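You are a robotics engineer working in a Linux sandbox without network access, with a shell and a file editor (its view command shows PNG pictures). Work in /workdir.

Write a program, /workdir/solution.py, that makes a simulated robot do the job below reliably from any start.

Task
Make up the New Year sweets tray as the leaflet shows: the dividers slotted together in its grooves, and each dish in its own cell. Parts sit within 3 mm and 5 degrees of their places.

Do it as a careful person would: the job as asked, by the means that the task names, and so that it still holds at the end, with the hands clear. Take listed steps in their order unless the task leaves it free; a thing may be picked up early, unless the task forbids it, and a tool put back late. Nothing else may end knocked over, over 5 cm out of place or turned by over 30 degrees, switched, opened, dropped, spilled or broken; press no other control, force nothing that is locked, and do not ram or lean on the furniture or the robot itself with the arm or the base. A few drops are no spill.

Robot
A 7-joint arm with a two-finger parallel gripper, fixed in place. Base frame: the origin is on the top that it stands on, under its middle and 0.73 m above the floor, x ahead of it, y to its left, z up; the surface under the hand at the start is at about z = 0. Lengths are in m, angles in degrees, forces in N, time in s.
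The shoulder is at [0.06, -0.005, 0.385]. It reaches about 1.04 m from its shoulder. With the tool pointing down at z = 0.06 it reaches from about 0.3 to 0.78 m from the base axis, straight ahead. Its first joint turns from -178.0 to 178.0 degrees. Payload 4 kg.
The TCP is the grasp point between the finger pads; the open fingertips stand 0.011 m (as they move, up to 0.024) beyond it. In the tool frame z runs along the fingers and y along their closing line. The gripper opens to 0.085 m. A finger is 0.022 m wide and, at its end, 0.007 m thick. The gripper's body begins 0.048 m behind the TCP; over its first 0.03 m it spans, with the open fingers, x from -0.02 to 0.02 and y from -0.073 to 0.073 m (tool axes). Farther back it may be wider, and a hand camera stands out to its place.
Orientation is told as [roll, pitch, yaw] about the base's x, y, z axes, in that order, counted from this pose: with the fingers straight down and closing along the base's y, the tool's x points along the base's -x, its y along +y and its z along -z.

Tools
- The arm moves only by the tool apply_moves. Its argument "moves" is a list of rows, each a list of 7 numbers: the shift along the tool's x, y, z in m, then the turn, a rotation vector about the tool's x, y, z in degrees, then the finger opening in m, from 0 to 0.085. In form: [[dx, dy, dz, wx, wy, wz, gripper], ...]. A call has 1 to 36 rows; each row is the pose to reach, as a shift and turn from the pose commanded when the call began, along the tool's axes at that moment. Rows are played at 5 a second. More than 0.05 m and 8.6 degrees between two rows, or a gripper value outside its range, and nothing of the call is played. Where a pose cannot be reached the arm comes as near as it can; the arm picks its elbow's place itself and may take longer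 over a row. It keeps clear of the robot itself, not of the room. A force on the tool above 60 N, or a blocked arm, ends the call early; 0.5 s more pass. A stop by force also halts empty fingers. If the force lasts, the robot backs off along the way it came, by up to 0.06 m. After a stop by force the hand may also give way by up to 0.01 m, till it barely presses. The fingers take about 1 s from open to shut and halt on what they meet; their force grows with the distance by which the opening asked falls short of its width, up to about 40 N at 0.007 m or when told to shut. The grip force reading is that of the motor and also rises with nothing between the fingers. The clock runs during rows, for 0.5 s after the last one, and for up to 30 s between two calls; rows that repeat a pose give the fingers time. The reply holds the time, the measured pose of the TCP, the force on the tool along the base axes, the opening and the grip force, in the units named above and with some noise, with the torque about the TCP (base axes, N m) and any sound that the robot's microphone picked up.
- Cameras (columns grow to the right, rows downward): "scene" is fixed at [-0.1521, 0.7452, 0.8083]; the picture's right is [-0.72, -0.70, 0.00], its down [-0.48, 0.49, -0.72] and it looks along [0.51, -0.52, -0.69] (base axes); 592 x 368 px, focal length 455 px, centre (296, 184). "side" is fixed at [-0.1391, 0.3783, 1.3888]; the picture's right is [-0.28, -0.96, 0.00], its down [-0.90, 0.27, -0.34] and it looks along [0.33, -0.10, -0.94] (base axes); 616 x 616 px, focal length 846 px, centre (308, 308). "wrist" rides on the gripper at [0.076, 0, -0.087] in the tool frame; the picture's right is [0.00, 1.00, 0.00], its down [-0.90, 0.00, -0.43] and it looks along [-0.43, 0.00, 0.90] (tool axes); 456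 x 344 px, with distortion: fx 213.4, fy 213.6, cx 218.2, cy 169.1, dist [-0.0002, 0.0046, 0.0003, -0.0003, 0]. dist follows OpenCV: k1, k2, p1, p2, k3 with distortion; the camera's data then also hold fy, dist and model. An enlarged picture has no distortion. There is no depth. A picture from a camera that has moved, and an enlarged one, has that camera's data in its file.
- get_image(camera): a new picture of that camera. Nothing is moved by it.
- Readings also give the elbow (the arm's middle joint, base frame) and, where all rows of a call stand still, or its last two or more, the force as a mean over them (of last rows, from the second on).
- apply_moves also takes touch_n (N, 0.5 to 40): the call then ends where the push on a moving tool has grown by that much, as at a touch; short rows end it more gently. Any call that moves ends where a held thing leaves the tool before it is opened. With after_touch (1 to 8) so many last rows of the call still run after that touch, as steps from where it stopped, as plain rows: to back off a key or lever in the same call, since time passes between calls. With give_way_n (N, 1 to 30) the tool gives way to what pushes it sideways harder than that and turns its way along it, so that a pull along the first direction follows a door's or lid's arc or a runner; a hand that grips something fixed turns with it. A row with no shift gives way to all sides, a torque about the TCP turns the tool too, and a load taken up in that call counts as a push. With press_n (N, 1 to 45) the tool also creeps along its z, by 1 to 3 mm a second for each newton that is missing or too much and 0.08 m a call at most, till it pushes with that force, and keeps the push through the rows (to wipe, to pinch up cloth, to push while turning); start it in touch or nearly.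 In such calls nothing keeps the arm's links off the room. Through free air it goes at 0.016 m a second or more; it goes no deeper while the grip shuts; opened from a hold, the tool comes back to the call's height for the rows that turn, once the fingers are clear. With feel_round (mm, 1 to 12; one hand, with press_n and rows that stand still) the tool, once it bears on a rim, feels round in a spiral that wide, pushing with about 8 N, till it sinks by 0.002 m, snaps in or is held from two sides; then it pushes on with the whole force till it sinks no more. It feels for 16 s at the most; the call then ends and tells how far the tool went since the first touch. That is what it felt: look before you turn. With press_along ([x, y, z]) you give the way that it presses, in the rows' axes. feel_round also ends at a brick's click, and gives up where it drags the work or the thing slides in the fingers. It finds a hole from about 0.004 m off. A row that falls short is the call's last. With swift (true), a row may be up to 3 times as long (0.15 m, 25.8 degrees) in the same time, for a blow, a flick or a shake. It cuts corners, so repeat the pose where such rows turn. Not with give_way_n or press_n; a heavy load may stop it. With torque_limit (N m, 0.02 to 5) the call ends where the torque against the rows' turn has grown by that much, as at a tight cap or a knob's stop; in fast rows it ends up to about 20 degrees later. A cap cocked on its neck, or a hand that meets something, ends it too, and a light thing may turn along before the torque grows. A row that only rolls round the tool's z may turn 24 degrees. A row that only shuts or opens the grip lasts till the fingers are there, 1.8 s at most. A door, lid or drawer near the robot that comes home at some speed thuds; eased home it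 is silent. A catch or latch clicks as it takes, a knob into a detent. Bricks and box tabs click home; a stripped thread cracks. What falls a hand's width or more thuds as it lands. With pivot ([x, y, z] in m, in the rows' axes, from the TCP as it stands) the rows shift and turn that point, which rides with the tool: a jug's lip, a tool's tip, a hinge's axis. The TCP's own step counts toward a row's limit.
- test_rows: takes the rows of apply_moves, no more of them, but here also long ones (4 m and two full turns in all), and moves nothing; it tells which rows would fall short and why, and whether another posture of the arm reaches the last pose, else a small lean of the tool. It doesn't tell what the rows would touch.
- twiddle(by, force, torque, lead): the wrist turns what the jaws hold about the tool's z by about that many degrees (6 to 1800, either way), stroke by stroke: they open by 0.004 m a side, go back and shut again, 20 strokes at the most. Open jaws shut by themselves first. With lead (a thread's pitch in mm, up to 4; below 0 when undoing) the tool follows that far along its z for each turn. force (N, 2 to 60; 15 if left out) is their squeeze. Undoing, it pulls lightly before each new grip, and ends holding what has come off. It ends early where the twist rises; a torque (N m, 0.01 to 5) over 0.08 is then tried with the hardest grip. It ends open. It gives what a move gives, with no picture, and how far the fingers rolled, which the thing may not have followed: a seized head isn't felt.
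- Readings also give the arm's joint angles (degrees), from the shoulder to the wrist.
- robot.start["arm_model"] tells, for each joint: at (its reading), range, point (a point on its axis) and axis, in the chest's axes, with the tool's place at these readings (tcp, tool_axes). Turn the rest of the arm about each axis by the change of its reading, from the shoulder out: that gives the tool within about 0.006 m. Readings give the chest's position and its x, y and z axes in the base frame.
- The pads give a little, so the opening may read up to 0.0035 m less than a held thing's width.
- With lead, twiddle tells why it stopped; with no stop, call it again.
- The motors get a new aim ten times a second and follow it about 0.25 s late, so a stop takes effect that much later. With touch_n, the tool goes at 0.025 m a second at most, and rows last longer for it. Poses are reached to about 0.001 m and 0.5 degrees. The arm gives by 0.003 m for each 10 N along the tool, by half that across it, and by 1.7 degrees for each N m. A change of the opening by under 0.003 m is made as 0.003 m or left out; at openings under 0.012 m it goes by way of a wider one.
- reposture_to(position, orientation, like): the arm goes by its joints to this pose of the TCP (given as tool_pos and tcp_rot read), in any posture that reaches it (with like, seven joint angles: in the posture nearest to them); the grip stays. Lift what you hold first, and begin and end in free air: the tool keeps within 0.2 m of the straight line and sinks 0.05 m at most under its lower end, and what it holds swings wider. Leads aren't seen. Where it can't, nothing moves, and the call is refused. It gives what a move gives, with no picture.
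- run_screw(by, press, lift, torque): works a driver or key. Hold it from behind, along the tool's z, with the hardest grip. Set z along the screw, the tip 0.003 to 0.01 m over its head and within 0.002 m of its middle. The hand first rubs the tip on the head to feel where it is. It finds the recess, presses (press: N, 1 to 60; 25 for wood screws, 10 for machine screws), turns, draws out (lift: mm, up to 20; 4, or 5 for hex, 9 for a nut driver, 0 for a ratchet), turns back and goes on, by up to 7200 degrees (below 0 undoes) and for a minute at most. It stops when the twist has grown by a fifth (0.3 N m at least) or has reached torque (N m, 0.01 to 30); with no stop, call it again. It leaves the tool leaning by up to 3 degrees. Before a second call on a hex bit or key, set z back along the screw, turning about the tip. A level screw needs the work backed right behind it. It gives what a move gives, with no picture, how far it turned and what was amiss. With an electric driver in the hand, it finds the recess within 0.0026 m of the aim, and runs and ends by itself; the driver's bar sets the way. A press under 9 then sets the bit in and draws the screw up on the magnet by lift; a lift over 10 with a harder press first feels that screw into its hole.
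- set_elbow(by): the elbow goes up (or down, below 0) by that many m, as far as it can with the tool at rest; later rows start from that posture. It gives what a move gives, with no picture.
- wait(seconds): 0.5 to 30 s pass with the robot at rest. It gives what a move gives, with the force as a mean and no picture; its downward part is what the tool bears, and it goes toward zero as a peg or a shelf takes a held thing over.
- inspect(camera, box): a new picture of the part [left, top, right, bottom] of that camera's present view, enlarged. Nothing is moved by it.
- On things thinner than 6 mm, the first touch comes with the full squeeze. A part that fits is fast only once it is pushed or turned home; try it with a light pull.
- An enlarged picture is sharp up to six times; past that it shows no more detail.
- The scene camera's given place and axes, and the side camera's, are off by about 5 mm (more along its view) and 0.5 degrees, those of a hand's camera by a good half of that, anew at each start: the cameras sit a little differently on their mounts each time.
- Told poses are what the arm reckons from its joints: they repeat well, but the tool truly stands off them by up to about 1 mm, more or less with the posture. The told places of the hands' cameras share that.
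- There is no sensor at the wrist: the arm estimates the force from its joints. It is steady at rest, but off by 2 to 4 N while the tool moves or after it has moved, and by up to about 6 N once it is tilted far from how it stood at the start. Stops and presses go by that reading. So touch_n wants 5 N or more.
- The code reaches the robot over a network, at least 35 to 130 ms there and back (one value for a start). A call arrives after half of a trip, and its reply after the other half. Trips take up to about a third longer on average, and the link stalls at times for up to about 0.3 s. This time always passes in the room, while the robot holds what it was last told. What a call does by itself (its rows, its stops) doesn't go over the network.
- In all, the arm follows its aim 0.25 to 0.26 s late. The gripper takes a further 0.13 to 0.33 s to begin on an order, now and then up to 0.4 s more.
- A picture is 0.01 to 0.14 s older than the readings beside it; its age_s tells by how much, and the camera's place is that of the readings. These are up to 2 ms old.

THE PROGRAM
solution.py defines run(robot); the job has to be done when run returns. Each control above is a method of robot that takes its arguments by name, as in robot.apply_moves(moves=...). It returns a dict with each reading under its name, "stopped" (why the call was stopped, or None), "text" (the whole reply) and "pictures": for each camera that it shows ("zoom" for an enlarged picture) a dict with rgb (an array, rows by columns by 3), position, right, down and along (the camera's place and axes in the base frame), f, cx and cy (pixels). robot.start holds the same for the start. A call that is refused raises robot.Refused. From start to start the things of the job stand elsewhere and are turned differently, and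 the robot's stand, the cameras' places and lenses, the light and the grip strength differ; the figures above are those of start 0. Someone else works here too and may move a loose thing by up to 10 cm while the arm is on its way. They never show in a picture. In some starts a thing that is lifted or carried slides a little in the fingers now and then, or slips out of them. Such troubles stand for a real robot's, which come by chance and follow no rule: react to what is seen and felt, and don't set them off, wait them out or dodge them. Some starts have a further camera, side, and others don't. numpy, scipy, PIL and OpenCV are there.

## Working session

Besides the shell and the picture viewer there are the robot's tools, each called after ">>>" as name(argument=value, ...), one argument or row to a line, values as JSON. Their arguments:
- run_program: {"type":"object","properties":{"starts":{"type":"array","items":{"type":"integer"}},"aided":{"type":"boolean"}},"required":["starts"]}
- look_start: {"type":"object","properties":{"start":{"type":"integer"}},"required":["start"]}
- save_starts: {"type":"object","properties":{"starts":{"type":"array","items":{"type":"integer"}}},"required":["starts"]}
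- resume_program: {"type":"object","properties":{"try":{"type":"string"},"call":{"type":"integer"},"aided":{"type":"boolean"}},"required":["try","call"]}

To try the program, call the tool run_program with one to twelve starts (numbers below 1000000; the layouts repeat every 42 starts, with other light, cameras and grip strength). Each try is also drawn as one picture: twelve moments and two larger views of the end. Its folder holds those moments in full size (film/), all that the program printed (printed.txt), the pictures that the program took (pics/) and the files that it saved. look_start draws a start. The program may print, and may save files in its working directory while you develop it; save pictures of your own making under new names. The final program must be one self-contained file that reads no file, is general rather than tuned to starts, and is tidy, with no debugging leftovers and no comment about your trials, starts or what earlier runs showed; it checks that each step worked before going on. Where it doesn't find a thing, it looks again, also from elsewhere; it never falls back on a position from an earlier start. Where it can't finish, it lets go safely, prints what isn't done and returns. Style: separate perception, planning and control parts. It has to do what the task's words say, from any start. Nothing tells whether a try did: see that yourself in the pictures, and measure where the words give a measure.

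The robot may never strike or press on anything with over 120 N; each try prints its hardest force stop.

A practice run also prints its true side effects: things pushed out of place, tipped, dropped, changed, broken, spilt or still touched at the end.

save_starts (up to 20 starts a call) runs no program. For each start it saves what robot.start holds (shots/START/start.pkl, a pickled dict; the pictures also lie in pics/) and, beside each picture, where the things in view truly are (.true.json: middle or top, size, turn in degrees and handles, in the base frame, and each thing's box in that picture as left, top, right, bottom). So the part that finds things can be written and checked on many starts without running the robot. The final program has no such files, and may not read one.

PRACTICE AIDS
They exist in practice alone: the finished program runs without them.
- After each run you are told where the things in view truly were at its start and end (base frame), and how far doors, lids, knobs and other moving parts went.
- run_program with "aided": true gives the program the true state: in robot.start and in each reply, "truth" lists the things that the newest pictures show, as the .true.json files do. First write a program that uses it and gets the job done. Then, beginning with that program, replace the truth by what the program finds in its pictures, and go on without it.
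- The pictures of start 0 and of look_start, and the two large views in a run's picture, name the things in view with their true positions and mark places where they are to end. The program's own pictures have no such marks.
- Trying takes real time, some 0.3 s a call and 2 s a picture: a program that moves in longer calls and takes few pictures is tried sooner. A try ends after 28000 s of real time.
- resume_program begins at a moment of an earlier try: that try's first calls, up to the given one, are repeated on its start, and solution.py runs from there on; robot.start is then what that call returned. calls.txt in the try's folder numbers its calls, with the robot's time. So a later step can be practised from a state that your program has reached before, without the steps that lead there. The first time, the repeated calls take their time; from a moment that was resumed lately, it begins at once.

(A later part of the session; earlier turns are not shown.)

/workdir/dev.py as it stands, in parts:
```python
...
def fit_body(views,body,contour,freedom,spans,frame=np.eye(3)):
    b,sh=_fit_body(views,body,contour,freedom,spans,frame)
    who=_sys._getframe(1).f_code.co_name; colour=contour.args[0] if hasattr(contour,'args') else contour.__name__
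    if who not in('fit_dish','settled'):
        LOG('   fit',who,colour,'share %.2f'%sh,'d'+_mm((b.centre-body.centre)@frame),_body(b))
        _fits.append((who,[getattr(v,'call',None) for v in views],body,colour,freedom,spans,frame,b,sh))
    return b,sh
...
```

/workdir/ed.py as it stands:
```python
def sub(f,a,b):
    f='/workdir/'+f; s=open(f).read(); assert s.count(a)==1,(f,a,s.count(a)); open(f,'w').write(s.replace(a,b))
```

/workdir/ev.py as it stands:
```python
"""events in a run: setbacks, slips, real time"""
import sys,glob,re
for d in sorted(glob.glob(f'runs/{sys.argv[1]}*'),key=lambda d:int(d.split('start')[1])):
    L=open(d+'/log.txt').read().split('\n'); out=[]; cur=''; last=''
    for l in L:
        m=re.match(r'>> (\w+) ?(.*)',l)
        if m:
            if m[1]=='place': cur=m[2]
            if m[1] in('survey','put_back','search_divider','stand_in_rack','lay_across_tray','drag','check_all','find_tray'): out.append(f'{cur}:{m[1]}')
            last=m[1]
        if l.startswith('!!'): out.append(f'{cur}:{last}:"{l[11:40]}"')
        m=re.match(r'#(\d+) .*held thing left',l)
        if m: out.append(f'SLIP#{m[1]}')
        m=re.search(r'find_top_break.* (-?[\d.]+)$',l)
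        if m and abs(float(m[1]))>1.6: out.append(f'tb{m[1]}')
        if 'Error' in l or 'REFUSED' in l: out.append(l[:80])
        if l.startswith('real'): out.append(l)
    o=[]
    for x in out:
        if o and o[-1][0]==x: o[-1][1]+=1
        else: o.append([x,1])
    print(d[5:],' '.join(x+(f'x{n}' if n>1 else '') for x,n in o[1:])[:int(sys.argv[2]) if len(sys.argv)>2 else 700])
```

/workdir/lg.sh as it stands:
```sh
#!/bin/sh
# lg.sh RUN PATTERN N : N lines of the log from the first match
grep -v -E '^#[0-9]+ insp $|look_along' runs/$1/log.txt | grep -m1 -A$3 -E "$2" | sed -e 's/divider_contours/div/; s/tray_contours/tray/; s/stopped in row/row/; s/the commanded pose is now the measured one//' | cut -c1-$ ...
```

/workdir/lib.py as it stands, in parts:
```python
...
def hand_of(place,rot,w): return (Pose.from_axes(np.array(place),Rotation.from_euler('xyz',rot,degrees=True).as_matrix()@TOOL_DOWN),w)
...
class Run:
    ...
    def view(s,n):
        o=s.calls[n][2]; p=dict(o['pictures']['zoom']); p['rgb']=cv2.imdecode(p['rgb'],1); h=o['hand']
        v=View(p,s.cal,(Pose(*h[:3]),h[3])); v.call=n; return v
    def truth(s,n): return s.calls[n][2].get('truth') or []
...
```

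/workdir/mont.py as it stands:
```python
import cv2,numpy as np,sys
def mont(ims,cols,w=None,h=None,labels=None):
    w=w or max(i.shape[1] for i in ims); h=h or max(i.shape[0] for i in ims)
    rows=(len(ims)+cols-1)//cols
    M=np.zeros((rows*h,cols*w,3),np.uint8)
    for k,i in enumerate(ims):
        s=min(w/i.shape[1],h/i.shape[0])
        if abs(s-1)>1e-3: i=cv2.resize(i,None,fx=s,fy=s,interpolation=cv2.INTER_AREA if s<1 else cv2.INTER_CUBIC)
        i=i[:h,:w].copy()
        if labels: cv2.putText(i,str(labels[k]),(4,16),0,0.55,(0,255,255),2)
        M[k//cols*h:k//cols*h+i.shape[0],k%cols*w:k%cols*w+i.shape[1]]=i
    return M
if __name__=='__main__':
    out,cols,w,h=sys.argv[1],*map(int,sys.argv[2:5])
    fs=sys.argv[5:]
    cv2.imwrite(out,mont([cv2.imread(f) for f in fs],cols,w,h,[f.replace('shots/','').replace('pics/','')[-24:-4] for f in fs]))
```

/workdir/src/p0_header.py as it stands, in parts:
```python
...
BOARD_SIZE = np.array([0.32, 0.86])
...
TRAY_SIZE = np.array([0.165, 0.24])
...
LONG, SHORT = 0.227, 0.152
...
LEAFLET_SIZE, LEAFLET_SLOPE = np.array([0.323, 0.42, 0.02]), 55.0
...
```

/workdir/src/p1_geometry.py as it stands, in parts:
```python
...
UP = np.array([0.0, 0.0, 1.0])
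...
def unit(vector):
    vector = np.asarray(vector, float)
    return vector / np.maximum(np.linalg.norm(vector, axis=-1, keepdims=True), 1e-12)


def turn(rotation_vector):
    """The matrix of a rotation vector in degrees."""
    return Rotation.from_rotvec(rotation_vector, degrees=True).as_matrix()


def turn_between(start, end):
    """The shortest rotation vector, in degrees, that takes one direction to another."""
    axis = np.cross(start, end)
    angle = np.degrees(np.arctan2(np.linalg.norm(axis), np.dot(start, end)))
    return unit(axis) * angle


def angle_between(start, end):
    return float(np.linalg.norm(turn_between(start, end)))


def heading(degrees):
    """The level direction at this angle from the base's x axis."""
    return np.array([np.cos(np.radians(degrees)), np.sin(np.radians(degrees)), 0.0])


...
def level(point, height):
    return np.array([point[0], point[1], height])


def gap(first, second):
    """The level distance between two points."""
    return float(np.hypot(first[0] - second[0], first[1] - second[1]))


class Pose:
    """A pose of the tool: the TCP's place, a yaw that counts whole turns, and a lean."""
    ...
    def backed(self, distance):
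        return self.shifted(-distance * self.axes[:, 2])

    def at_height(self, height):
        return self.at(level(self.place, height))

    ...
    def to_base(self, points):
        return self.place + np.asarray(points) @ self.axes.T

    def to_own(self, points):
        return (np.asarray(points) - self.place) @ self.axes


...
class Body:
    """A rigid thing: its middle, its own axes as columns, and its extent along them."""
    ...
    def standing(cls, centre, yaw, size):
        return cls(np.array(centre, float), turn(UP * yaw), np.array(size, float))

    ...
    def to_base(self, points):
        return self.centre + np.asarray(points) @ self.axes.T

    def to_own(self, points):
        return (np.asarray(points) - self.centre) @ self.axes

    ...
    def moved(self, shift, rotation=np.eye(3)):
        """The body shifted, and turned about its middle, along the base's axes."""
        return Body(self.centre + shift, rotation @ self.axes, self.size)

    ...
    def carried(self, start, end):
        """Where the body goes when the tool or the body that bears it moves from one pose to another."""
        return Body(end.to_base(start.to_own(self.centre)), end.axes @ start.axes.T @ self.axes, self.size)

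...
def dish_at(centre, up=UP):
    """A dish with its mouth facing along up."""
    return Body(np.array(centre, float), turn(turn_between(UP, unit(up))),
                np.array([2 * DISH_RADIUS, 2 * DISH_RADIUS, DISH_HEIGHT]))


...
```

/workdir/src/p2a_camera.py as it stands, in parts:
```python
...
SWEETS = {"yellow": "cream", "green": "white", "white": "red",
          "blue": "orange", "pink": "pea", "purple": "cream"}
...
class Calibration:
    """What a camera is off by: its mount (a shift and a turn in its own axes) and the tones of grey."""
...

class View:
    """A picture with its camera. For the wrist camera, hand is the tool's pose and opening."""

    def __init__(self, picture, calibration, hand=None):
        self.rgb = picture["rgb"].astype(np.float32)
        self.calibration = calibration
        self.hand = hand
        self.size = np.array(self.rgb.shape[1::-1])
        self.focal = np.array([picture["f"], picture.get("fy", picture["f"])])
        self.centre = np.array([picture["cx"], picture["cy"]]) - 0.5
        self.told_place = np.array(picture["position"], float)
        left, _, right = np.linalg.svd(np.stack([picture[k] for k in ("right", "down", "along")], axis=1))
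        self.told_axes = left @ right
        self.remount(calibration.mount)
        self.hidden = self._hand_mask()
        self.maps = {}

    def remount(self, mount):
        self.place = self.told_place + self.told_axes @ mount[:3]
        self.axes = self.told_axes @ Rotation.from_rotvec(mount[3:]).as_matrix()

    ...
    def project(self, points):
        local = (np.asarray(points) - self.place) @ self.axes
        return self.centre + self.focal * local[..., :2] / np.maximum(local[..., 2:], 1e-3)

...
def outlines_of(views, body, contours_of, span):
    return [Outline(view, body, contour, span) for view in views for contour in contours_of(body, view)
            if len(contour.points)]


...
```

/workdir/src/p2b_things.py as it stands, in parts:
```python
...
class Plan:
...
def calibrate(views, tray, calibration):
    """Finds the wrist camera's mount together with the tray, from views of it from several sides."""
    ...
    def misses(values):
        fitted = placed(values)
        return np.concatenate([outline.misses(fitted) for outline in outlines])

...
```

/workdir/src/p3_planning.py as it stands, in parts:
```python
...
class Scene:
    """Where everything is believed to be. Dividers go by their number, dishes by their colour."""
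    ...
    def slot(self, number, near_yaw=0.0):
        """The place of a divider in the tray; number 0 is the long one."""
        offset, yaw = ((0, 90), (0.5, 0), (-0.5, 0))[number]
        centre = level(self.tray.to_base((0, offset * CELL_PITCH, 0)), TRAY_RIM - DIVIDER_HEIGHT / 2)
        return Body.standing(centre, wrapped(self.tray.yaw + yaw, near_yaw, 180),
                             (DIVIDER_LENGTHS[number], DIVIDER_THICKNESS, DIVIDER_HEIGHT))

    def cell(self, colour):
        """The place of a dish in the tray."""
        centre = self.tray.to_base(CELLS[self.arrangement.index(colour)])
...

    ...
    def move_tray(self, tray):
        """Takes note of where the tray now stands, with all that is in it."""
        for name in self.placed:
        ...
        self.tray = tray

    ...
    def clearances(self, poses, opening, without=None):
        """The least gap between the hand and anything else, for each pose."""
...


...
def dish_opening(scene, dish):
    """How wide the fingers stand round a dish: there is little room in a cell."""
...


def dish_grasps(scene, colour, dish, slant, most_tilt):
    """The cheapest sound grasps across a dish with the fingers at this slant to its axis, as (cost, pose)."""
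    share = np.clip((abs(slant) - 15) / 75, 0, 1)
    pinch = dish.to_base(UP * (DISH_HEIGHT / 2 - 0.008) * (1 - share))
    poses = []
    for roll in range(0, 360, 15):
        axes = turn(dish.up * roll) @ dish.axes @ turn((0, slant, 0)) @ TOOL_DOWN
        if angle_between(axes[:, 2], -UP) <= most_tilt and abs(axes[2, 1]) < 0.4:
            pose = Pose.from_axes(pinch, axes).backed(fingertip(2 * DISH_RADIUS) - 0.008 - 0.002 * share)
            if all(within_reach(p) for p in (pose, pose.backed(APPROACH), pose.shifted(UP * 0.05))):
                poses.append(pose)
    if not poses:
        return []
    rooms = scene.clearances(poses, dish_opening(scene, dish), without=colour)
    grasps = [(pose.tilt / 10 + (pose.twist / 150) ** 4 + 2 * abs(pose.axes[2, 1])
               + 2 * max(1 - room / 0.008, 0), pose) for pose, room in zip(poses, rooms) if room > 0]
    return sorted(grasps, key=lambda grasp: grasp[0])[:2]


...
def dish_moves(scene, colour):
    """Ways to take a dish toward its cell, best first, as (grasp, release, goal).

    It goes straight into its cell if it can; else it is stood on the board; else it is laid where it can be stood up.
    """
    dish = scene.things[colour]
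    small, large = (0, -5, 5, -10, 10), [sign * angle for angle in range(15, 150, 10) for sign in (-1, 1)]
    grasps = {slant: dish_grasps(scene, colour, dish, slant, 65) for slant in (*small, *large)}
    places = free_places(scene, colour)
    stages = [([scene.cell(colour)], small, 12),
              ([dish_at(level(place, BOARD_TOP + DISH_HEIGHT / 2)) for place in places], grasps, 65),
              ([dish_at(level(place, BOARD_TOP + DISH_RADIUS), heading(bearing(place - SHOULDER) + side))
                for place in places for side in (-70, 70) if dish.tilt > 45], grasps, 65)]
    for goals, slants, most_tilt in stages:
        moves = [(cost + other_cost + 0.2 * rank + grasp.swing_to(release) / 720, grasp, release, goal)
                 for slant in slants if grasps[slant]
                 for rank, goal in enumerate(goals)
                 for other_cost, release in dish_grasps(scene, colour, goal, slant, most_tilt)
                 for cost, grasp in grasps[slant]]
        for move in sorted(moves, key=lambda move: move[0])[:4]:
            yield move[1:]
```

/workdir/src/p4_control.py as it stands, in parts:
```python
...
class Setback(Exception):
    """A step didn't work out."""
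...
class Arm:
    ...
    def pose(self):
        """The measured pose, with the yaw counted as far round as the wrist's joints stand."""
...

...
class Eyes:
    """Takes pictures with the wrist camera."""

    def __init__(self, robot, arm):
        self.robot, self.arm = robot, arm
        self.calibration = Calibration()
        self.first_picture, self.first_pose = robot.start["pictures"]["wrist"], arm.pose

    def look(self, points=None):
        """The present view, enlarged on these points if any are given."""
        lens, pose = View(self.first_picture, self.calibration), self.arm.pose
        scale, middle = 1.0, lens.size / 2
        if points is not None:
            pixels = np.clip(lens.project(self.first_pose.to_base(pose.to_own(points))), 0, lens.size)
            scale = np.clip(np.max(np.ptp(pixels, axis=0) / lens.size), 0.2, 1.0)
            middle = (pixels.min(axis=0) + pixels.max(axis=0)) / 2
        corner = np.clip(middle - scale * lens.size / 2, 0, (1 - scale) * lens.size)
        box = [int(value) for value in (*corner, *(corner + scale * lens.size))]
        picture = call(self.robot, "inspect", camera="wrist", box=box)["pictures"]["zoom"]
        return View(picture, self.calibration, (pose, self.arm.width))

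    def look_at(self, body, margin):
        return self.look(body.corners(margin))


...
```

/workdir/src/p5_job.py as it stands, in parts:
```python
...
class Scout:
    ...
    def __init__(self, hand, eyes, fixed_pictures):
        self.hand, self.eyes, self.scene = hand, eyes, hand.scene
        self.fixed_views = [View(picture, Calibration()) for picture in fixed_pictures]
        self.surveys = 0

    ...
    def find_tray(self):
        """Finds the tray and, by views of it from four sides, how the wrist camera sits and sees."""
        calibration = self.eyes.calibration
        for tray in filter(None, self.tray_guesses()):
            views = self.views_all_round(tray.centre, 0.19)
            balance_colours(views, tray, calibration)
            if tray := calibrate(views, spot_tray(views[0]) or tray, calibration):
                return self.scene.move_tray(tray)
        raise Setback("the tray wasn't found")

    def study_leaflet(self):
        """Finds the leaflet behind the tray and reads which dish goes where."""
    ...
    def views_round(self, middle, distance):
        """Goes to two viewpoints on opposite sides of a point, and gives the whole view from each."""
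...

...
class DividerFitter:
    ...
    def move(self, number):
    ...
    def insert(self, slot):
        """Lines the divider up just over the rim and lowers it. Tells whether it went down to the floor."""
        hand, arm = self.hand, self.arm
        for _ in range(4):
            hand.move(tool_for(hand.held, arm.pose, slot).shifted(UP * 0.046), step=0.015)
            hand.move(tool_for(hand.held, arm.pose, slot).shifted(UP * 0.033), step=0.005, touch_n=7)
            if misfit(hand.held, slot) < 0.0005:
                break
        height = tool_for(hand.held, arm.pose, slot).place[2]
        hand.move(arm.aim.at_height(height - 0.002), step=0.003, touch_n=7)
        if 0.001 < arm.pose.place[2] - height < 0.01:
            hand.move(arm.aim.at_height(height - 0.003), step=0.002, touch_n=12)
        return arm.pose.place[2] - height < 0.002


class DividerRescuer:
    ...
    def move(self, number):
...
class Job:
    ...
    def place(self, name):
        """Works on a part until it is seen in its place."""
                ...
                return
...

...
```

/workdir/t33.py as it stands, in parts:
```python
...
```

```bash
cd /workdir && cp -r src /tmp/src_020 && python3 - <<'EOF'
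from ed import sub
A='src/p2a_camera.py'; C='src/p4_control.py'; J='src/p5_job.py'
sub(A,'''class View:
    """A picture with its camera. For the wrist camera, hand is the tool's pose and opening."""

    def __init__(self, picture, calibration, hand=None):
        self.rgb = picture["rgb"].astype(np.float32)
        self.calibration = calibration
        self.hand = hand
''','''def camera_of(picture):
    """The camera as a picture's data tell it, with right, down and along as its axes."""
    left, _, right = np.linalg.svd(np.stack([picture[key] for key in ("right", "down", "along")], axis=1))
    return Body(np.array(picture["position"], float), left @ right, np.zeros(3))


class View:
    """A picture with its camera. For the wrist camera, hand is the tool's pose and opening."""

    def __init__(self, picture, camera, calibration, hand=None):
        self.rgb = picture["rgb"].astype(np.float32)
        self.camera, self.calibration, self.hand = camera, calibration, hand
''')
sub(A,'''        self.told_place = np.array(picture["position"], float)
        left, _, right = np.linalg.svd(np.stack([picture[k] for k in ("right", "down", "along")], axis=1))
        self.told_axes = left @ right
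''','')
sub(A,'''        self.place = self.told_place + self.told_axes @ mount[:3]
        self.axes = self.told_axes @ Rotation''','''        self.place = self.camera.to_base(mount[:3])
        self.axes = self.camera.axes @ Rotation''')
sub(C,'''    """Takes pictures with the wrist camera."""
''','''    """Takes pictures with the wrist camera, whose place is reckoned from the tool's so that the two always agree."""
''')
sub(C,'''        lens, pose = View(self.first_picture, self.calibration), self.arm.pose
''','''        pose = self.arm.pose
        camera = camera_of(self.first_picture).carried(self.first_pose, pose)
        lens = View(self.first_picture, camera, self.calibration)
''')
sub(C,"lens.project(self.first_pose.to_base(pose.to_own(points)))","lens.project(points)")
sub(C,"return View(picture, self.calibration, (pose","return View(picture, camera, self.calibration, (pose")
sub(J,"[View(picture, Calibration()) for","[View(picture, camera_of(picture), Calibration()) for")
sub(J,'''        """Finds the tray and, by views of it from four sides, how the wrist camera sits and sees."""''',
      '''        """Finds the tray and, by views of it from all sides and two heights, how the wrist camera sits and sees."""''')
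sub(J,'''                return self.scene.move_tray(tray)
        raise Setback("the tray wasn't found")''','''                self.scene.move_tray(tray)
                views += self.views_round(tray.centre, 0.085)
                return self.scene.move_tray(calibrate(views, tray, calibration) or tray)
        raise Setback("the tray wasn't found")''')
sub(J,'''        if 0.001 < arm.pose.place[2] - height < 0.01:
            hand.move(arm.aim.at_height(height - 0.003), step=0.002, touch_n=12)
        return arm.pose.place[2] - height < 0.002
''','''        if 0.001 < arm.pose.place[2] - height < 0.012:
            hand.move(arm.aim.at_height(height - 0.003), step=0.002, touch_n=12)
        return arm.pose.place[2] - height < 0.012
''')
sub(J,'''Tells whether it went down to the floor."""''','''Tells whether it went well into the grooves."""''')
sub('lib.py',"v=View(p,s.cal,(Pose(*h[:3]),h[3]))","pose=Pose(*h[:3]); st=s.calls[0][2]; v=View(p,camera_of(st['pictures']['wrist']).carried(hand_of(st['tool_pos'],st['tcp_rot'],0)[0],pose) if int(s.dir.split('runs/')[1][:3])>20 else camera_of(p),s.cal,(pose,h[3]))")
EOF
sed -n '/^def calibrate/,/^def find_board/p' src/p2b_things.py | head -5; ./build.sh; awk 'length>120' src/p*.py
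```

```text
def calibrate(views, tray, calibration):
    """Finds the wrist camera's mount together with the tray, from views of it from several sides."""
    spread = np.array([0.003] * 3 + [0.005] * 3 + [0.02, 0.02, 3.0])

    def placed(values):
2031 solution.py
```

>>> run_program(
  starts=[0,13,23,24,8,37],
  aided=true,
)

```text
start 0: the program ran to its end; ended at 669 s after 380 calls; force stops 0; side effects: none; picture: runs/021_start0/film.png
truly, at the start (base frame, m): long divider middle [0.44, 0.145, 0.031], turned -90.0 degrees; short divider middle [0.37, -0.075, 0.031], turned 0.0 degrees; short divider middle [0.37, -0.135, 0.031], turned 0.0 degrees; yellow sweets dish middle [0.399, 0.599, 0.027], turned -175.0 degrees; green sweets dish middle [0.356, -0.19, 0.034], turned -56.0 degrees; white sweets dish middle [0.304, 0.368, 0.034], turned -36.0 degrees; blue sweets dish middle [0.306, 0.463, 0.034], turned 161.0 degrees; pink sweets dish middle [0.435, 0.362, 0.034], turned 143.0 degrees; purple sweets dish middle [0.315, 0.563, 0.034], turned -163.0 degrees; sweets tray leaflet middle [0.594, 0.142, 0.133], turned -90.0 degrees; lacquer sweets tray middle [0.313, 0.145, 0.033], turned -90.0 degrees; sweets board middle [0.325, 0.145, 0.013], turned -90.0 degrees
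truly, at the end (base frame, m): long divider middle [0.313, 0.145, 0.039], turned -90.0 degrees; short divider middle [0.313, 0.182, 0.039], turned 0.0 degrees; short divider middle [0.313, 0.107, 0.039], turned 0.0 degrees; yellow sweets dish middle [0.35, 0.219, 0.046], turned 155.0 degrees; green sweets dish middle [0.349, 0.145, 0.046], turned -57.0 degrees; white sweets dish middle [0.349, 0.069, 0.046], turned -37.0 degrees; blue sweets dish middle [0.276, 0.219, 0.046], turned 69.0 degrees; pink sweets dish middle [0.275, 0.144, 0.046], turned 143.0 degrees; purple sweets dish middle [0.276, 0.07, 0.046], turned -179.0 degrees; lacquer sweets tray middle [0.313, 0.145, 0.033], turned -90.0 degrees; sweets board middle [0.325, 0.145, 0.013], turned -90.0 degrees; sweets tray leaflet middle [0.594, 0.142, 0.133], turned -90.0 degrees
The dividers and the dishes are in their places.

start 13: the program ran to its end; ended at 453 s after 254 calls; force stops 0; side effects: none; picture: runs/021_start13/film.png
truly, at the start (base frame, m): long divider middle [0.44, 0.245, 0.031], turned -90.0 degrees; short divider middle [0.37, 0.025, 0.031], turned 0.0 degrees; short divider middle [0.37, -0.035, 0.031], turned 0.0 degrees; yellow sweets dish middle [0.398, 0.571, 0.034], turned -26.0 degrees; green sweets dish middle [0.313, -0.132, 0.034], turned -10.0 degrees; white sweets dish middle [0.34, 0.44, 0.034], turned -90.0 degrees; blue sweets dish middle [0.399, 0.695, 0.028], turned 149.0 degrees; pink sweets dish middle [0.43, 0.44, 0.034], turned -90.0 degrees; purple sweets dish middle [0.316, 0.542, 0.034], turned 176.0 degrees; lacquer sweets tray middle [0.313, 0.245, 0.033], turned -90.0 degrees
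truly, at the end (base frame, m): long divider middle [0.313, 0.245, 0.039], turned -90.0 degrees; short divider middle [0.313, 0.208, 0.039], turned 0.0 degrees; short divider middle [0.313, 0.282, 0.039], turned 0.0 degrees; yellow sweets dish middle [0.35, 0.32, 0.046], turned -44.0 degrees; green sweets dish middle [0.358, 0.238, 0.046], turned 45.0 degrees; white sweets dish middle [0.34, 0.44, 0.034], turned -90.0 degrees; blue sweets dish middle [0.399, 0.696, 0.028], turned 149.0 degrees; pink sweets dish middle [0.43, 0.44, 0.034], turned -90.0 degrees; purple sweets dish middle [0.316, 0.542, 0.034], turned 176.0 degrees; lacquer sweets tray middle [0.313, 0.245, 0.033], turned -90.0 degrees; sweets board middle [0.325, 0.245, 0.013], turned -90.0 degrees; sweets tray leaflet middle [0.59, 0.245, 0.133], turned -90.0 degrees
Stopped: there is no way to take it. Not done: the green dish, the white dish, the blue dish, the pink dish, the purple dish.

start 23: the program ran to its end; ended at 589 s after 334 calls; force stops 0; side effects: none; picture: runs/021_start23/film.png
truly, at the start (base frame, m): long divider middle [0.44, 0.145, 0.031], turned -90.0 degrees; short divider middle [0.37, -0.075, 0.031], turned 0.0 degrees; short divider middle [0.37, -0.135, 0.031], turned 0.0 degrees; yellow sweets dish middle [0.327, 0.529, 0.034], turned -65.0 degrees; green sweets dish middle [0.449, -0.267, 0.034], turned 87.0 degrees; white sweets dish middle [0.34, 0.34, 0.034], turned -90.0 degrees; blue sweets dish middle [0.447, 0.505, 0.034], turned 50.0 degrees; pink sweets dish middle [0.43, 0.34, 0.034], turned -90.0 degrees; purple sweets dish middle [0.34, 0.43, 0.034], turned -90.0 degrees; lacquer sweets tray middle [0.313, 0.145, 0.033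], turned -90.0 degrees; sweets board middle [0.325, 0.145, 0.013], turned -90.0 degrees
truly, at the end (base frame, m): long divider middle [0.313, 0.145, 0.039], turned -90.0 degrees; short divider middle [0.313, 0.107, 0.039], turned 0.0 degrees; short divider middle [0.313, 0.183, 0.039], turned 0.0 degrees; yellow sweets dish middle [0.351, 0.22, 0.046], turned -81.0 degrees; green sweets dish middle [0.349, 0.145, 0.046], turned 86.0 degrees; white sweets dish middle [0.35, 0.07, 0.046], turned -91.0 degrees; blue sweets dish middle [0.275, 0.22, 0.046], turned 3.0 degrees; pink sweets dish middle [0.275, 0.145, 0.046], turned -91.0 degrees; purple sweets dish middle [0.274, 0.07, 0.046], turned -91.0 degrees; lacquer sweets tray middle [0.313, 0.145, 0.033], turned -90.0 degrees; sweets board middle [0.325, 0.145, 0.013], turned -90.0 degrees; sweets tray leaflet middle [0.59, 0.145, 0.133], turned -90.0 degrees
truly, parts that move: herb spinner crank turns from 0 (shut) to 360 (open) degrees: -0 at the start, -0 to -0 on the way, -0 at the end
The dividers and the dishes are in their places.

start 24: the program ran to its end; ended at 637 s after 366 calls; force stops 0; side effects: none; picture: runs/021_start24/film.png
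truly, at the start (base frame, m): long divider middle [0.44, 0.345, 0.031], turned -90.0 degrees; short divider middle [0.37, 0.125, 0.031], turned 0.0 degrees; short divider middle [0.37, 0.065, 0.031], turned 0.0 degrees; yellow sweets dish middle [0.44, 0.798, 0.027], turned 100.0 degrees; green sweets dish middle [0.436, -0.051, 0.034], turned -33.0 degrees; white sweets dish middle [0.369, 0.551, 0.034], turned 154.0 degrees; blue sweets dish middle [0.442, 0.681, 0.034], turned 65.0 degrees; pink sweets dish middle [0.449, 0.524, 0.034], turned -176.0 degrees; purple sweets dish middle [0.355, 0.669, 0.034], turned 93.0 degrees; lacquer sweets tray middle [0.313, 0.345, 0.033], turned -90.0 degrees; sweets board middle [0.325, 0.345, 0.013], turned -90.0 degrees; sweets tray leaflet middle [0.59, 0.345, 0.133], turned -90.0 degrees
truly, at the end (base frame, m): long divider middle [0.313, 0.345, 0.039], turned -90.0 degrees; short divider middle [0.313, 0.382, 0.039], turned 0.0 degrees; short divider middle [0.313, 0.308, 0.039], turned 0.0 degrees; yellow sweets dish middle [0.351, 0.419, 0.046], turned 130.0 degrees; green sweets dish middle [0.35, 0.345, 0.046], turned 11.0 degrees; white sweets dish middle [0.349, 0.27, 0.046], turned 153.0 degrees; blue sweets dish middle [0.277, 0.42, 0.046], turned 34.0 degrees; pink sweets dish middle [0.274, 0.345, 0.046], turned 169.0 degrees; purple sweets dish middle [0.275, 0.27, 0.046], turned 78.0 degrees; lacquer sweets tray middle [0.313, 0.345, 0.033], turned -90.0 degrees; sweets board middle [0.325, 0.345, 0.013], turned -90.0 degrees; sweets tray leaflet middle [0.59, 0.345, 0.133], turned -90.0 degrees
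truly, parts that move: herb spinner crank turns from 0 (shut) to 360 (open) degrees: -0 at the start, -0 to -0 on the way, -0 at the end
The dividers and the dishes are in their places.

start 8: the program ran to its end; ended at 562 s after 335 calls; force stops 0; side effects: none; picture: runs/021_start8/film.png
truly, at the start (base frame, m): long divider middle [0.44, 0.245, 0.031], turned -90.0 degrees; short divider middle [0.37, 0.025, 0.031], turned 0.0 degrees; short divider middle [0.37, -0.035, 0.031], turned 0.0 degrees; yellow sweets dish middle [0.43, 0.53, 0.034], turned -90.0 degrees; green sweets dish middle [0.416, -0.207, 0.028], turned -73.0 degrees; white sweets dish middle [0.34, 0.44, 0.034], turned -90.0 degrees; blue sweets dish middle [0.377, 0.673, 0.034], turned -147.0 degrees; pink sweets dish middle [0.43, 0.44, 0.034], turned -90.0 degrees; purple sweets dish middle [0.34, 0.53, 0.034], turned -90.0 degrees; sweets tray leaflet middle [0.59, 0.245, 0.133], turned -90.0 degrees; lacquer sweets tray middle [0.313, 0.245, 0.033], turned -90.0 degrees; sweets board middle [0.325, 0.245, 0.013], turned -90.0 degrees
truly, at the end (base frame, m): long divider middle [0.313, 0.245, 0.039], turned -90.0 degrees; short divider middle [0.314, 0.282, 0.039], turned 0.0 degrees; short divider middle [0.313, 0.208, 0.039], turned 0.0 degrees; yellow sweets dish middle [0.352, 0.32, 0.046], turned -91.0 degrees; green sweets dish middle [0.351, 0.245, 0.046], turned -20.0 degrees; white sweets dish middle [0.35, 0.17, 0.046], turned -104.0 degrees; blue sweets dish middle [0.276, 0.321, 0.046], turned -163.0 degrees; pink sweets dish middle [0.276, 0.245, 0.046], turned -85.0 degrees; purple sweets dish middle [0.275, 0.17, 0.046], turned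 -105.0 degrees; lacquer sweets tray middle [0.313, 0.245, 0.033], turned -90.0 degrees; sweets board middle [0.325, 0.245, 0.013], turned -90.0 degrees; sweets tray leaflet middle [0.59, 0.245, 0.133], turned -90.0 degrees
truly, parts that move: herb spinner crank turns from 0 (shut) to 360 (open) degrees: -0 at the start, -0 to -0 on the way, -0 at the end
The dividers and the dishes are in their places.

start 37: the program ran to its end; ended at 578 s after 335 calls; force stops 0; side effects: none; picture: runs/021_start37/film.png
truly, at the start (base frame, m): long divider middle [0.44, 0.245, 0.031], turned -90.0 degrees; short divider middle [0.37, 0.025, 0.031], turned 0.0 degrees; short divider middle [0.37, -0.035, 0.031], turned 0.0 degrees; yellow sweets dish middle [0.43, 0.53, 0.034], turned -90.0 degrees; green sweets dish middle [0.319, -0.152, 0.034], turned 89.0 degrees; white sweets dish middle [0.304, 0.425, 0.034], turned -100.0 degrees; blue sweets dish middle [0.371, 0.728, 0.027], turned 3.0 degrees; pink sweets dish middle [0.43, 0.44, 0.034], turned -90.0 degrees; purple sweets dish middle [0.32, 0.551, 0.034], turned 26.0 degrees; sweets tray leaflet middle [0.592, 0.258, 0.133], turned -90.0 degrees; lacquer sweets tray middle [0.313, 0.245, 0.033], turned -90.0 degrees; sweets board middle [0.325, 0.245, 0.013], turned -90.0 degrees
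truly, at the end (base frame, m): long divider middle [0.313, 0.245, 0.039], turned -90.0 degrees; short divider middle [0.313, 0.282, 0.039], turned 0.0 degrees; short divider middle [0.313, 0.208, 0.039], turned 0.0 degrees; yellow sweets dish middle [0.352, 0.32, 0.046], turned -90.0 degrees; green sweets dish middle [0.35, 0.245, 0.046], turned 148.0 degrees; white sweets dish middle [0.351, 0.17, 0.046], turned -121.0 degrees; blue sweets dish middle [0.276, 0.32, 0.046], turned -123.0 degrees; pink sweets dish middle [0.275, 0.245, 0.046], turned -90.0 degrees; purple sweets dish middle [0.276, 0.171, 0.046], turned 11.0 degrees; lacquer sweets tray middle [0.313, 0.245, 0.033], turned -90.0 degrees; sweets board middle [0.325, 0.245, 0.013], turned -90.0 degrees; sweets tray leaflet middle [0.592, 0.258, 0.133], turned -90.0 degrees
The dividers and the dishes are in their places.
```

```bash
cd /workdir && python3 ev.py 021; grep -h calibrate runs/021*/log.txt | cut -c1-120; python3 t33.py 021; ./lg.sh 021_start13 ">> place green" 75 190 | grep -v -E "^>> (advance|move|locate|take)|n2[0-9] | insp" | head -60
```

```text
021_start0 :survey 1:put_back purple:check_all real 804 cpu 36
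021_start8 :survey SLIP#153 green:take:"it slipped out of the fingers" white:pick:"it isn't where it was" white:survey purple:check_all real 689 cpu 40
021_start13 :survey 2:put_back SLIP#213 green:take:"it slipped out of the fingers" green:choose_move:"there is no way to take it"x5 real 584 cpu 30
021_start23 :survey purple:check_all real 704 cpu 33
021_start24 :survey SLIP#94 2:take:"it slipped out of the fingers" pink:pick:"it isn't where it was" SLIP#316 purple:take:"it slipped out of the fingers" purple:check_all real 766 cpu 36
021_start37 :survey purple:check_all real 715 cpu 37
   calibrate [314.0 145.1 33.0] y0.04 t0.0@0 err[1.0 0.1 0.0] true y-90 t0
   calibrate [313.9 145.2 33.0] y-0.93 t0.0@0 err[0.9 0.2 0.0] true y-90 t0
   calibrate [313.3 245.1 33.0] y-0.08 t0.0@0 err[0.3 0.1 0.0] true y-90 t0
   calibrate [313.0 245.0 33.0] y-1.81 t0.0@0 err[0.0 0.0 0.0] true y-90 t0
   calibrate [313.0 145.2 33.0] y0.21 t0.0@0 err[0.0 0.2 0.0] true y-90 t0
   calibrate [313.0 144.9 33.0] y-1.00 t0.0@0 err[-0.0 -0.1 0.0] true y-90 t0
   calibrate [313.5 345.1 33.0] y0.19 t0.0@0 err[0.5 0.1 0.0] true y-90 t0
   calibrate [313.4 345.0 33.0] y-0.49 t0.0@0 err[0.4 0.0 0.0] true y-90 t0
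   calibrate [313.1 245.0 33.0] y-0.17 t0.0@0 err[0.1 0.0 0.0] true y-90 t0
   calibrate [313.1 245.1 33.0] y-0.29 t0.0@0 err[0.1 0.1 0.0] true y-90 t0
   calibrate [313.2 244.7 33.0] y0.06 t0.0@0 err[0.2 -0.3 0.0] true y-90 t0
   calibrate [313.1 244.8 33.0] y-0.39 t0.0@0 err[0.1 -0.2 0.0] true y-90 t0
021_start0 [ 3.9 -0.5 -4.2] [-0.04 -0.58  0.85] L-91: -0.16/0.91 s1.00 | S-181: -0.20/0.91 s0.85 | S-181: -0.18/0.90 s0.85 | S-181: -0.17/0.90 s0.85
021_start8 [ 1.6 -4.2  4.2] [ 0.09 -0.13  0.42] L-90: -0.13/0.30 s1.00 | S-180: -0.06/0.18 s0.85 | S-181: -0.18/0.41 s0.85
021_start13 [ 4.8  2.8 -0.2] [-0.09 -0.8   1.44] L-92: 0.05/1.57 s1.00 | S-182: 0.00/1.59 s0.90 | S-182: 0.02/1.62 s0.90 | S-183: -0.00/1.61 s0.90
021_start23 [ 1.9 -2.1 -5.7] [ 0.26 -0.09  1.12] L-91: -0.26/0.96 s1.00 | S-181: -0.20/0.94 s0.85 | S-181: -0.21/0.89 s0.85
021_start24 [ 2.7  0.1 -1.7] [ 0.   -0.39  0.56] L-91: -0.20/0.37 s1.00 | S-181: -0.16/0.51 s0.90 | S-181: -0.15/0.44 s0.85
021_start37 [ 2.  -1.1 -5.7] [0.17 0.03 0.18] L-90: -0.08/0.27 s0.96 | S-180: -0.08/0.21 s0.85 | S-180: -0.01/0.12 s0.85
>> place green
#186 t341 n7 [302.7 -135.7 142.8] [-0.2,0.1,43.3] F[2,-2,0] w85.0/0  
   spot green [313.3 -132.5 34.0] y0.00 t0.0@0 err[0.3 -0.5 0.0] true y-10 t0
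   offset green 378.93
>> choose_move green
#189 test every row is in reach 
>> pick green
   fit pick green share 1.00 d[-0.6 0.6 0.0] [312.6 -131.9 34.0] y0.00 t0.0@0 err[-0.4 0.1 0.0] true y-10 t0
#192 t350 n9T [312.6 -132.1 59.8] [-0.2,0.0,164.9] F[1,-1,1] w70.6/0  
#193 t352 n3 [312.8 -131.9 59.9] [0.2,-0.3,164.9] F[0,-2,0] w55.4/34  
#194 t354 n5 [312.6 -132.2 110.3] [0.1,-0.1,164.9] F[2,-1,-1] w55.4/34  green[313,-132,84]y-10
#195 t357 n13 [348.1 244.9 127.0] [-0.1,0.2,-136.9] F[2,-2,0] w55.4/34  green[348,245,101]y48t1
>> measure_held green
   fit measure_held green share 0.96 d[0.7 0.0 -0.7] [348.6 245.4 101.8] y58.20 t0.6@-107 err[0.6 0.4 0.8] true y48 t0
>> set_down
#197 t358 n3 [347.7 244.6 110.4] [0.3,-0.3,-136.9] F[1,-1,2] w55.4/34  green[348,245,85]y48
#198 t362 n15T [348.0 244.3 71.9] [0.1,-0.3,-136.9] F[1,-2,2] w55.0/33 row 15: TOUCH green[348,244,46]y52
>> let_go
#199 t364 n3 [348.2 244.3 72.1] [0.1,-0.3,-136.9] F[2,-2,2] w60.1/0  long[313,245,39]y-90t1
#200 t365 n5 [347.7 244.7 107.4] [0.1,-0.3,-136.9] F[2,0,0] w60.1/0  long[313,245,39]y-90
#201 t370 n19 [348.2 244.9 160.4] [-0.1,0.3,133.1] F[-1,-2,0] w84.6/0  
#205 t378 n7 [348.4 244.8 160.4] [-0.1,0.3,-46.7] F[0,-1,1] w84.6/0  
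>> follow_tray
   fit fit_tray tray share 0.99 d[2.1 0.5 0.0] [313.1 246.4 33.0] y-1.79 t0.0@0 err[0.1 1.4 0.0] true y-90 t0
   spot green [348.2 244.7 46.0] y0.00 t0.0@0 err[0.2 0.7 0.0] true y52 t0
   offset green 2.43
>> choose_move green
#208 test every row is in reach 
>> pick green
#209 t384 n19 [351.1 247.3 106.8] [0.2,-5.0,-134.9] F[2,0,0] w60.1/0  
   fit pick green share 1.00 d[-0.1 -0.2 0.0] [348.1 244.5 46.0] y0.00 t0.0@0 err[0.1 0.5 0.0] true y52 t0
#211 t386 n8T [348.6 245.0 71.7] [0.1,-5.0,-134.9] F[2,-1,2] w60.1/0  
#212 t388 n3 [348.4 245.3 72.7] [-0.1,-5.0,-134.9] F[2,0,4] w55.4/29  short[313,208,39]y0t1 short[313,282,39]y0 green[348,245,46]y52
#213 t390 n5 [349.0 244.6 122.3] [0.0,-5.0,-135.0] F[1,-1,0] w46.0/0 row 5: the held thing left the tool;  green[358,238,46]y45
!! SETBACK it slipped out of the fingers
>> recover
#214 t391 n5 [351.0 246.6 156.9] [0.0,-5.0,-135.0] F[1,1,2] w46.0/0  
#215 t396 n19 [348.7 243.2 208.8] [0.0,0.2,-46.8] F[2,-1,0] w84.6/0  
#219 t404 n7 [349.3 243.8 209.5] [-0.2,0.1,133.5] F[2,-1,2] w84.6/0  
>> follow_tray
   fit fit_tray tray share 1.00 d[0.0 -0.0 0.0] [313.2 246.3 33.0] y-1.82 t0.0@0 err[0.2 1.3 0.0] true y-90 t0
   spot green [357.5 237.8 46.0] y0.00 t0.0@0 err[-0.5 -0.2 0.0] true y45 t0
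   offset green 10.05
>> choose_move green
!! SETBACK there is no way to take it
```

```bash
cd /workdir && cat > t36.py <<'EOF'
from lib import *
for d in sorted(glob.glob(f'runs/{sys.argv[1]}*'),key=lambda d:int(d.split('start')[1])):
    r=Run(d.split('/')[-1]); al=[n for n,c in enumerate(r.calls) if c[0]=='inspect']
    T=[t for n in al[:4] for t in r.truth(n) if 'lacquer' in t['name']][0]; grey=r.cal.grey
    sv=[f[1] for f in r.fits if f[0]=='spot'][0]
    for name,ns in (('4',al[:4]),('6',al[:6]),('6+s',al[:6]+sv[1:3])):
        r.cal=cal=Calibration(grey=grey); views=[r.view(n) for n in ns]
        tray=calibrate(views,Body.standing(T['centre'],0,(*TRAY_SIZE,.042)),cal)
        O=outlines_of(views,tray,tray_contours,.002)
        out=[]
        for f in r.fits:
            if f[0]=='measure_held_divider':
                v=r.view(f[1][0]); p=v.hand[0]
                b,sh=fit_body([v],f[2],divider_contours,(0,.002,0,0,0,2),(.005,.003,.001),f[2].axes)
                mid=b.to_base(UP*.015); a=p.axes.T@b.axes[:,0]; a*=np.sign(a[0]); o=p.to_own(mid); y0=o[1]-o[0]*a[1]/a[0]
                out.append('%.2f/%.2f'%(y0*1e3,np.degrees(a[1])))
        print(r.name[4:] if name=='4' else '       ',name,(cal.mount[:3]*1e3).round(1),np.degrees(cal.mount[3:]).round(2),'res',np.array([np.median(o.misses(tray))*1e3 for o in O]),'tray',((tray.centre-T['centre'])[:2]*1e3).round(1),'%.2f'%tray.yaw,' '.join(out[:2]))
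EOF
python3 t36.py 021
```

```text
start0 4 [ 2.8 -0.3 -4.3] [-0.01 -0.21 -0.06] res [-0.12  0.09 -0.07  0.07] tray [1.  0.1] 0.04 0.04/-0.06 -0.01/-0.04
        6 [ 3.8 -0.5 -4.2] [-0.04 -0.57  0.81] res [-0.16  0.05 -0.08  0.04 -0.15  0.22] tray [0.9 0.2] -0.89 -0.16/0.87 -0.21/0.88
        6+s [ 2.8 -0.5 -4.3] [-0.03 -0.23 -0.02] res [-0.15  0.07 -0.07  0.07 -0.15  0.27 -0.01 -0.01] tray [1.  0.1] -0.00 -0.02/-0.02 -0.07/-0.00
start8 4 [ 1.1 -4.   4.1] [0.13 0.04 0.01] res [-0.03 -0.    0.05 -0.  ] tray [ 0.2 -0.3] 0.06 -0.10/-0.14 -0.03/-0.26
        6 [ 1.7 -4.1  4.2] [ 0.1  -0.18  0.52] res [-0.07 -0.07  0.   -0.02  0.03  0.15] tray [ 0.1 -0.2] -0.50 -0.16/0.42 -0.09/0.29
        6+s [ 1.1 -4.1  4.2] [0.11 0.01 0.16] res [-0.08 -0.03  0.06 -0.03  0.02  0.15  0.01 -0.01] tray [ 0.1 -0.2] -0.09 -0.18/0.02 -0.11/-0.11
start13 4 [ 2.4  2.4 -0.4] [-0.17 -0.01 -0.12] res [ 0.13  0.02 -0.03 -0.1 ] tray [0.3 0.1] -0.08 -0.09/-0.16 -0.14/-0.11
        6 [ 4.7  2.8 -0.3] [-0.09 -0.77  1.39] res [ 0.09 -0.06 -0.06 -0.15 -0.06  0.24] tray [0. 0.] -1.76 0.03/1.52 -0.02/1.56
        6+s [ 1.8  3.  -0.3] [-0.04  0.11 -0.19] res [ 0.13 -0.09 -0.02 -0.17 -0.09  0.15 -0.01 -0.05] tray [0.2 0.2] 0.02 -0.33/-0.31 -0.42/-0.24
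start23 4 [-0.4 -2.  -5.9] [0.26 0.53 0.05] res [-0.07  0.03 -0.03  0.01] tray [0.  0.2] 0.21 -0.65/-0.27 -0.60/-0.27
        6 [ 1.9 -2.  -5.8] [ 0.27 -0.1   1.16] res [-0.11 -0.02 -0.08 -0.02  0.1   0.06] tray [-0.  -0.1] -1.04 -0.29/1.00 -0.24/1.00
        6+s [ 0.7 -2.  -5.8] [0.27 0.29 0.26] res [-0.09 -0.03 -0.07 -0.02  0.16  0.03  0.04 -0.04] tray [-0.  0.] -0.07 -0.19/0.02 -0.14/0.03
start24 4 [ 1.4  0.2 -1.8] [-0.01 -0.03 -0.05] res [ 0.03  0.05 -0.03 -0.06] tray [0.5 0.1] 0.19 -0.43/-0.33 -0.40/-0.18
        6 [ 2.6  0.2 -1.7] [ 0.01 -0.37  0.52] res [-0.02  0.01 -0.06 -0.12  0.03  0.17] tray [0.4 0. ] -0.45 -0.22/0.33 -0.18/0.47
        6+s [ 2.2  0.1 -1.7] [-0.   -0.22  0.13] res [-0.04 -0.02 -0.1  -0.14  0.06  0.13  0.09  0.04] tray [0.4 0.1] -0.02 -0.08/-0.09 -0.05/0.06
start37 4 [ 2.1 -1.1 -5.7] [0.16 0.04 0.04] res [-0.04  0.03  0.06 -0.04] tray [0.1 0. ] -0.17 0.06/0.14 0.06/0.08
        6 [ 2.  -1.1 -5.7] [0.17 0.04 0.16] res [-0.05  0.01  0.08 -0.05  0.    0.04] tray [0.1 0.1] -0.27 -0.09/0.25 -0.09/0.19
        6+s [ 1.5 -1.1 -5.7] [ 0.18  0.19 -0.14] res [-0.06 -0.02  0.11 -0.08  0.01  0.02  0.01  0.02] tray [0.1 0.1] 0.06 -0.11/-0.08 -0.10/-0.14
```

```bash
cd /workdir && python3 - <<'EOF'
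from ed import sub
J='src/p5_job.py'; P='src/p3_planning.py'
sub(J,'''                views += self.views_round(tray.centre, 0.085)
''','''                for across in (0.06, -0.06):
                    views += self.views_round(tray.to_base((0, across, 0)), 0.085)
''')
sub(P,'''    """The cheapest sound grasps across a dish with the fingers at this slant to its axis, as (cost, pose)."""''',
'''    """The cheapest sound grasps across a dish with the fingers at this slant to its axis, as (cost, pose).

    They reach less far down the dish where there is no room beside it.
    """''')
sub(P,'''    if not poses:
        return []
    rooms = scene.clearances(poses, dish_opening(scene, dish), without=colour)
    grasps = [(pose.tilt / 10 + (pose.twist / 150) ** 4 + 2 * abs(pose.axes[2, 1])
               + 2 * max(1 - room / 0.008, 0), pose) for pose, room in zip(poses, rooms) if room > 0]
    return sorted(grasps, key=lambda grasp: grasp[0])[:2]
''','''    for shortfall in (0.0, 0.005) if poses else ():
        tried = [pose.backed(shortfall) for pose in poses]
        rooms = scene.clearances(tried, dish_opening(scene, dish), without=colour)
        grasps = [(pose.tilt / 10 + (pose.twist / 150) ** 4 + 2 * abs(pose.axes[2, 1]) + 200 * shortfall
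                   + 2 * max(1 - room / 0.008, 0), pose) for pose, room in zip(tried, rooms) if room > 0]
        if grasps:
            return sorted(grasps, key=lambda grasp: grasp[0])[:2]
    return []
''')
EOF
cat > t37.py <<'EOF'
"""planner coverage for dishes in the tray: off-centre, wrong cell, tilted on walls, lying"""
from lib import *
rng=np.random.default_rng(int(sys.argv[1]))
def scene(y0,n):
    tray=Body.standing((.313,y0,.033),0,(*TRAY_SIZE,.042)); board=Body.standing((.325,y0,.006),0,(*BOARD_SIZE,.012))
    leaf=Body(np.array([.586,y0,.132]),turn([0,-55,0]),LEAFLET_SIZE); leaf=leaf.moved(-.01*leaf.up)
    sc=Scene(tray,board,leaf,{0:Body.standing((.44,y0,.031),90,(LONG,.005,.03)),1:Body.standing((.37,y0-.22,.031),0,(SHORT,.005,.03)),2:Body.standing((.37,y0-.28,.031),0,(SHORT,.005,.03))},arrangement=list(SWEETS))
    for k in range(3): sc.things[k]=sc.slot(k)
    for c in list(SWEETS)[:n]: sc.things[c]=sc.cell(c)
    return sc
if __name__=='__main__':
  for kind in sys.argv[2:]:
    res=[]
    for k in range(12):
        n=k%6; sc=scene(rng.choice([.145,.245,.345]),6 if kind=='corner' else n); c=list(SWEETS)[n]; cell=sc.cell(c)
        if kind=='corner': d=cell.moved(np.append(rng.choice([-.007,.007],2),0))
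        elif kind=='lying': d=dish_at(level(cell.centre,.052),heading(rng.choice([0,90,180,270])+rng.normal(0,8))); d=d.moved(d.up*rng.uniform(-.012,.012))
        elif kind=='upside': d=dish_at(cell.centre+np.append(rng.uniform(-.007,.007,2),0),-UP)
        elif kind=='tilt':
            a=rng.choice([0,90,180,270]); t=rng.uniform(20,50); d=dish_at(level(cell.centre,.055),turn(t*heading(a+90))@UP)
        elif kind=='flipb': d=dish_at((rng.uniform(.25,.43),sc.tray.centre[1]+rng.uniform(.2,.4),.034),-UP)
        sc.things[c]=d; t0=time.time(); m=next(dish_moves(sc,c),None)
        res.append('-' if m is None else '%s(t%.0f/%.0f)'%('C' if gap(m[2].centre,cell.centre)<.001 else 'B' if m[2].tilt<1 else 'L',m[0].tilt,m[1].tilt))
    print(kind,' '.join(res),'%.1fs'%(time.time()-t0))
EOF
python3 t37.py 0 corner lying upside tilt flipb
```

```text
corner C(t0/0) C(t0/0) C(t0/0) C(t0/0) C(t0/0) C(t0/0) C(t0/0) C(t0/0) C(t0/0) C(t0/0) C(t0/0) C(t0/0) 0.6s
lying - - - - - - - - - - - - 0.1s
upside C(t0/0) C(t0/0) C(t0/0) C(t0/0) C(t0/0) C(t5/5) C(t0/0) C(t0/0) C(t0/0) C(t0/0) C(t0/0) C(t0/0) 0.6s
tilt C(t32/10) C(t38/10) C(t42/0) - C(t36/10) C(t39/10) C(t39/10) C(t50/5) C(t17/10) B(t23/25) C(t26/10) C(t38/10) 0.3s
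flipb C(t5/5) C(t0/0) C(t0/0) C(t0/0) C(t0/0) B(t15/15) C(t0/0) C(t0/0) C(t0/0) C(t0/0) C(t0/0) C(t0/0) 0.4s
```

```bash
cd /workdir && python3 - <<'EOF'
from ed import sub
G='src/p1_geometry.py'; P='src/p3_planning.py'
sub(G,'''    axis = np.cross(start, end)
    angle = np.degrees(np.arctan2(np.linalg.norm(axis), np.dot(start, end)))
    return unit(axis) * angle


def angle_between(start, end):
    return float(np.linalg.norm(turn_between(start, end)))
''','''    axis = np.cross(start, end)
    if np.linalg.norm(axis) < 1e-9:
        axis = np.cross(start, np.eye(3)[np.abs(start).argmin()])
    return unit(axis) * angle_between(start, end)
''')
sub(G,'''def turn_between(start, end):''','''def angle_between(start, end):
    return float(np.degrees(np.arctan2(np.linalg.norm(np.cross(start, end)), np.dot(start, end))))


def turn_between(start, end):''')
sub(P,'''    for shortfall in (0.0, 0.005) if poses else ():
''','''    if not poses:
        return []
    for shortfall in (0.0, 0.005, 0.0125 if abs(slant) == 90 else 0.007):
''')
sub(P,'''    small, large = (0, -5, 5, -10, 10), [sign * angle for angle in range(15, 150, 10) for sign in (-1, 1)]
''','''    small, large = (0, -5, 5, -10, 10), [sign * angle for angle in (*range(15, 170, 10), 90) for sign in (-1, 1)]
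''')
EOF
python3 t37.py 0 corner lying upside tilt flipb
```

```text
corner C(t0/0) C(t0/0) C(t0/0) C(t0/0) C(t0/0) C(t0/0) C(t0/0) C(t0/0) C(t0/0) C(t0/0) C(t0/0) C(t0/0) 0.7s
lying - - L(t1/1) - L(t2/4) L(t2/1) L(t1/1) - - - - - 0.1s
upside - - - - - - - - - - - - 0.5s
tilt C(t32/10) C(t38/10) C(t42/0) B(t14/35) C(t36/10) C(t39/10) C(t39/10) C(t50/5) C(t17/10) B(t23/25) C(t26/10) C(t38/10) 0.4s
flipb L(t45/45) L(t45/45) L(t45/45) L(t45/45) L(t45/45) L(t45/45) L(t45/45) L(t45/45) L(t45/45) L(t45/45) L(t45/45) L(t45/45) 0.5s
```

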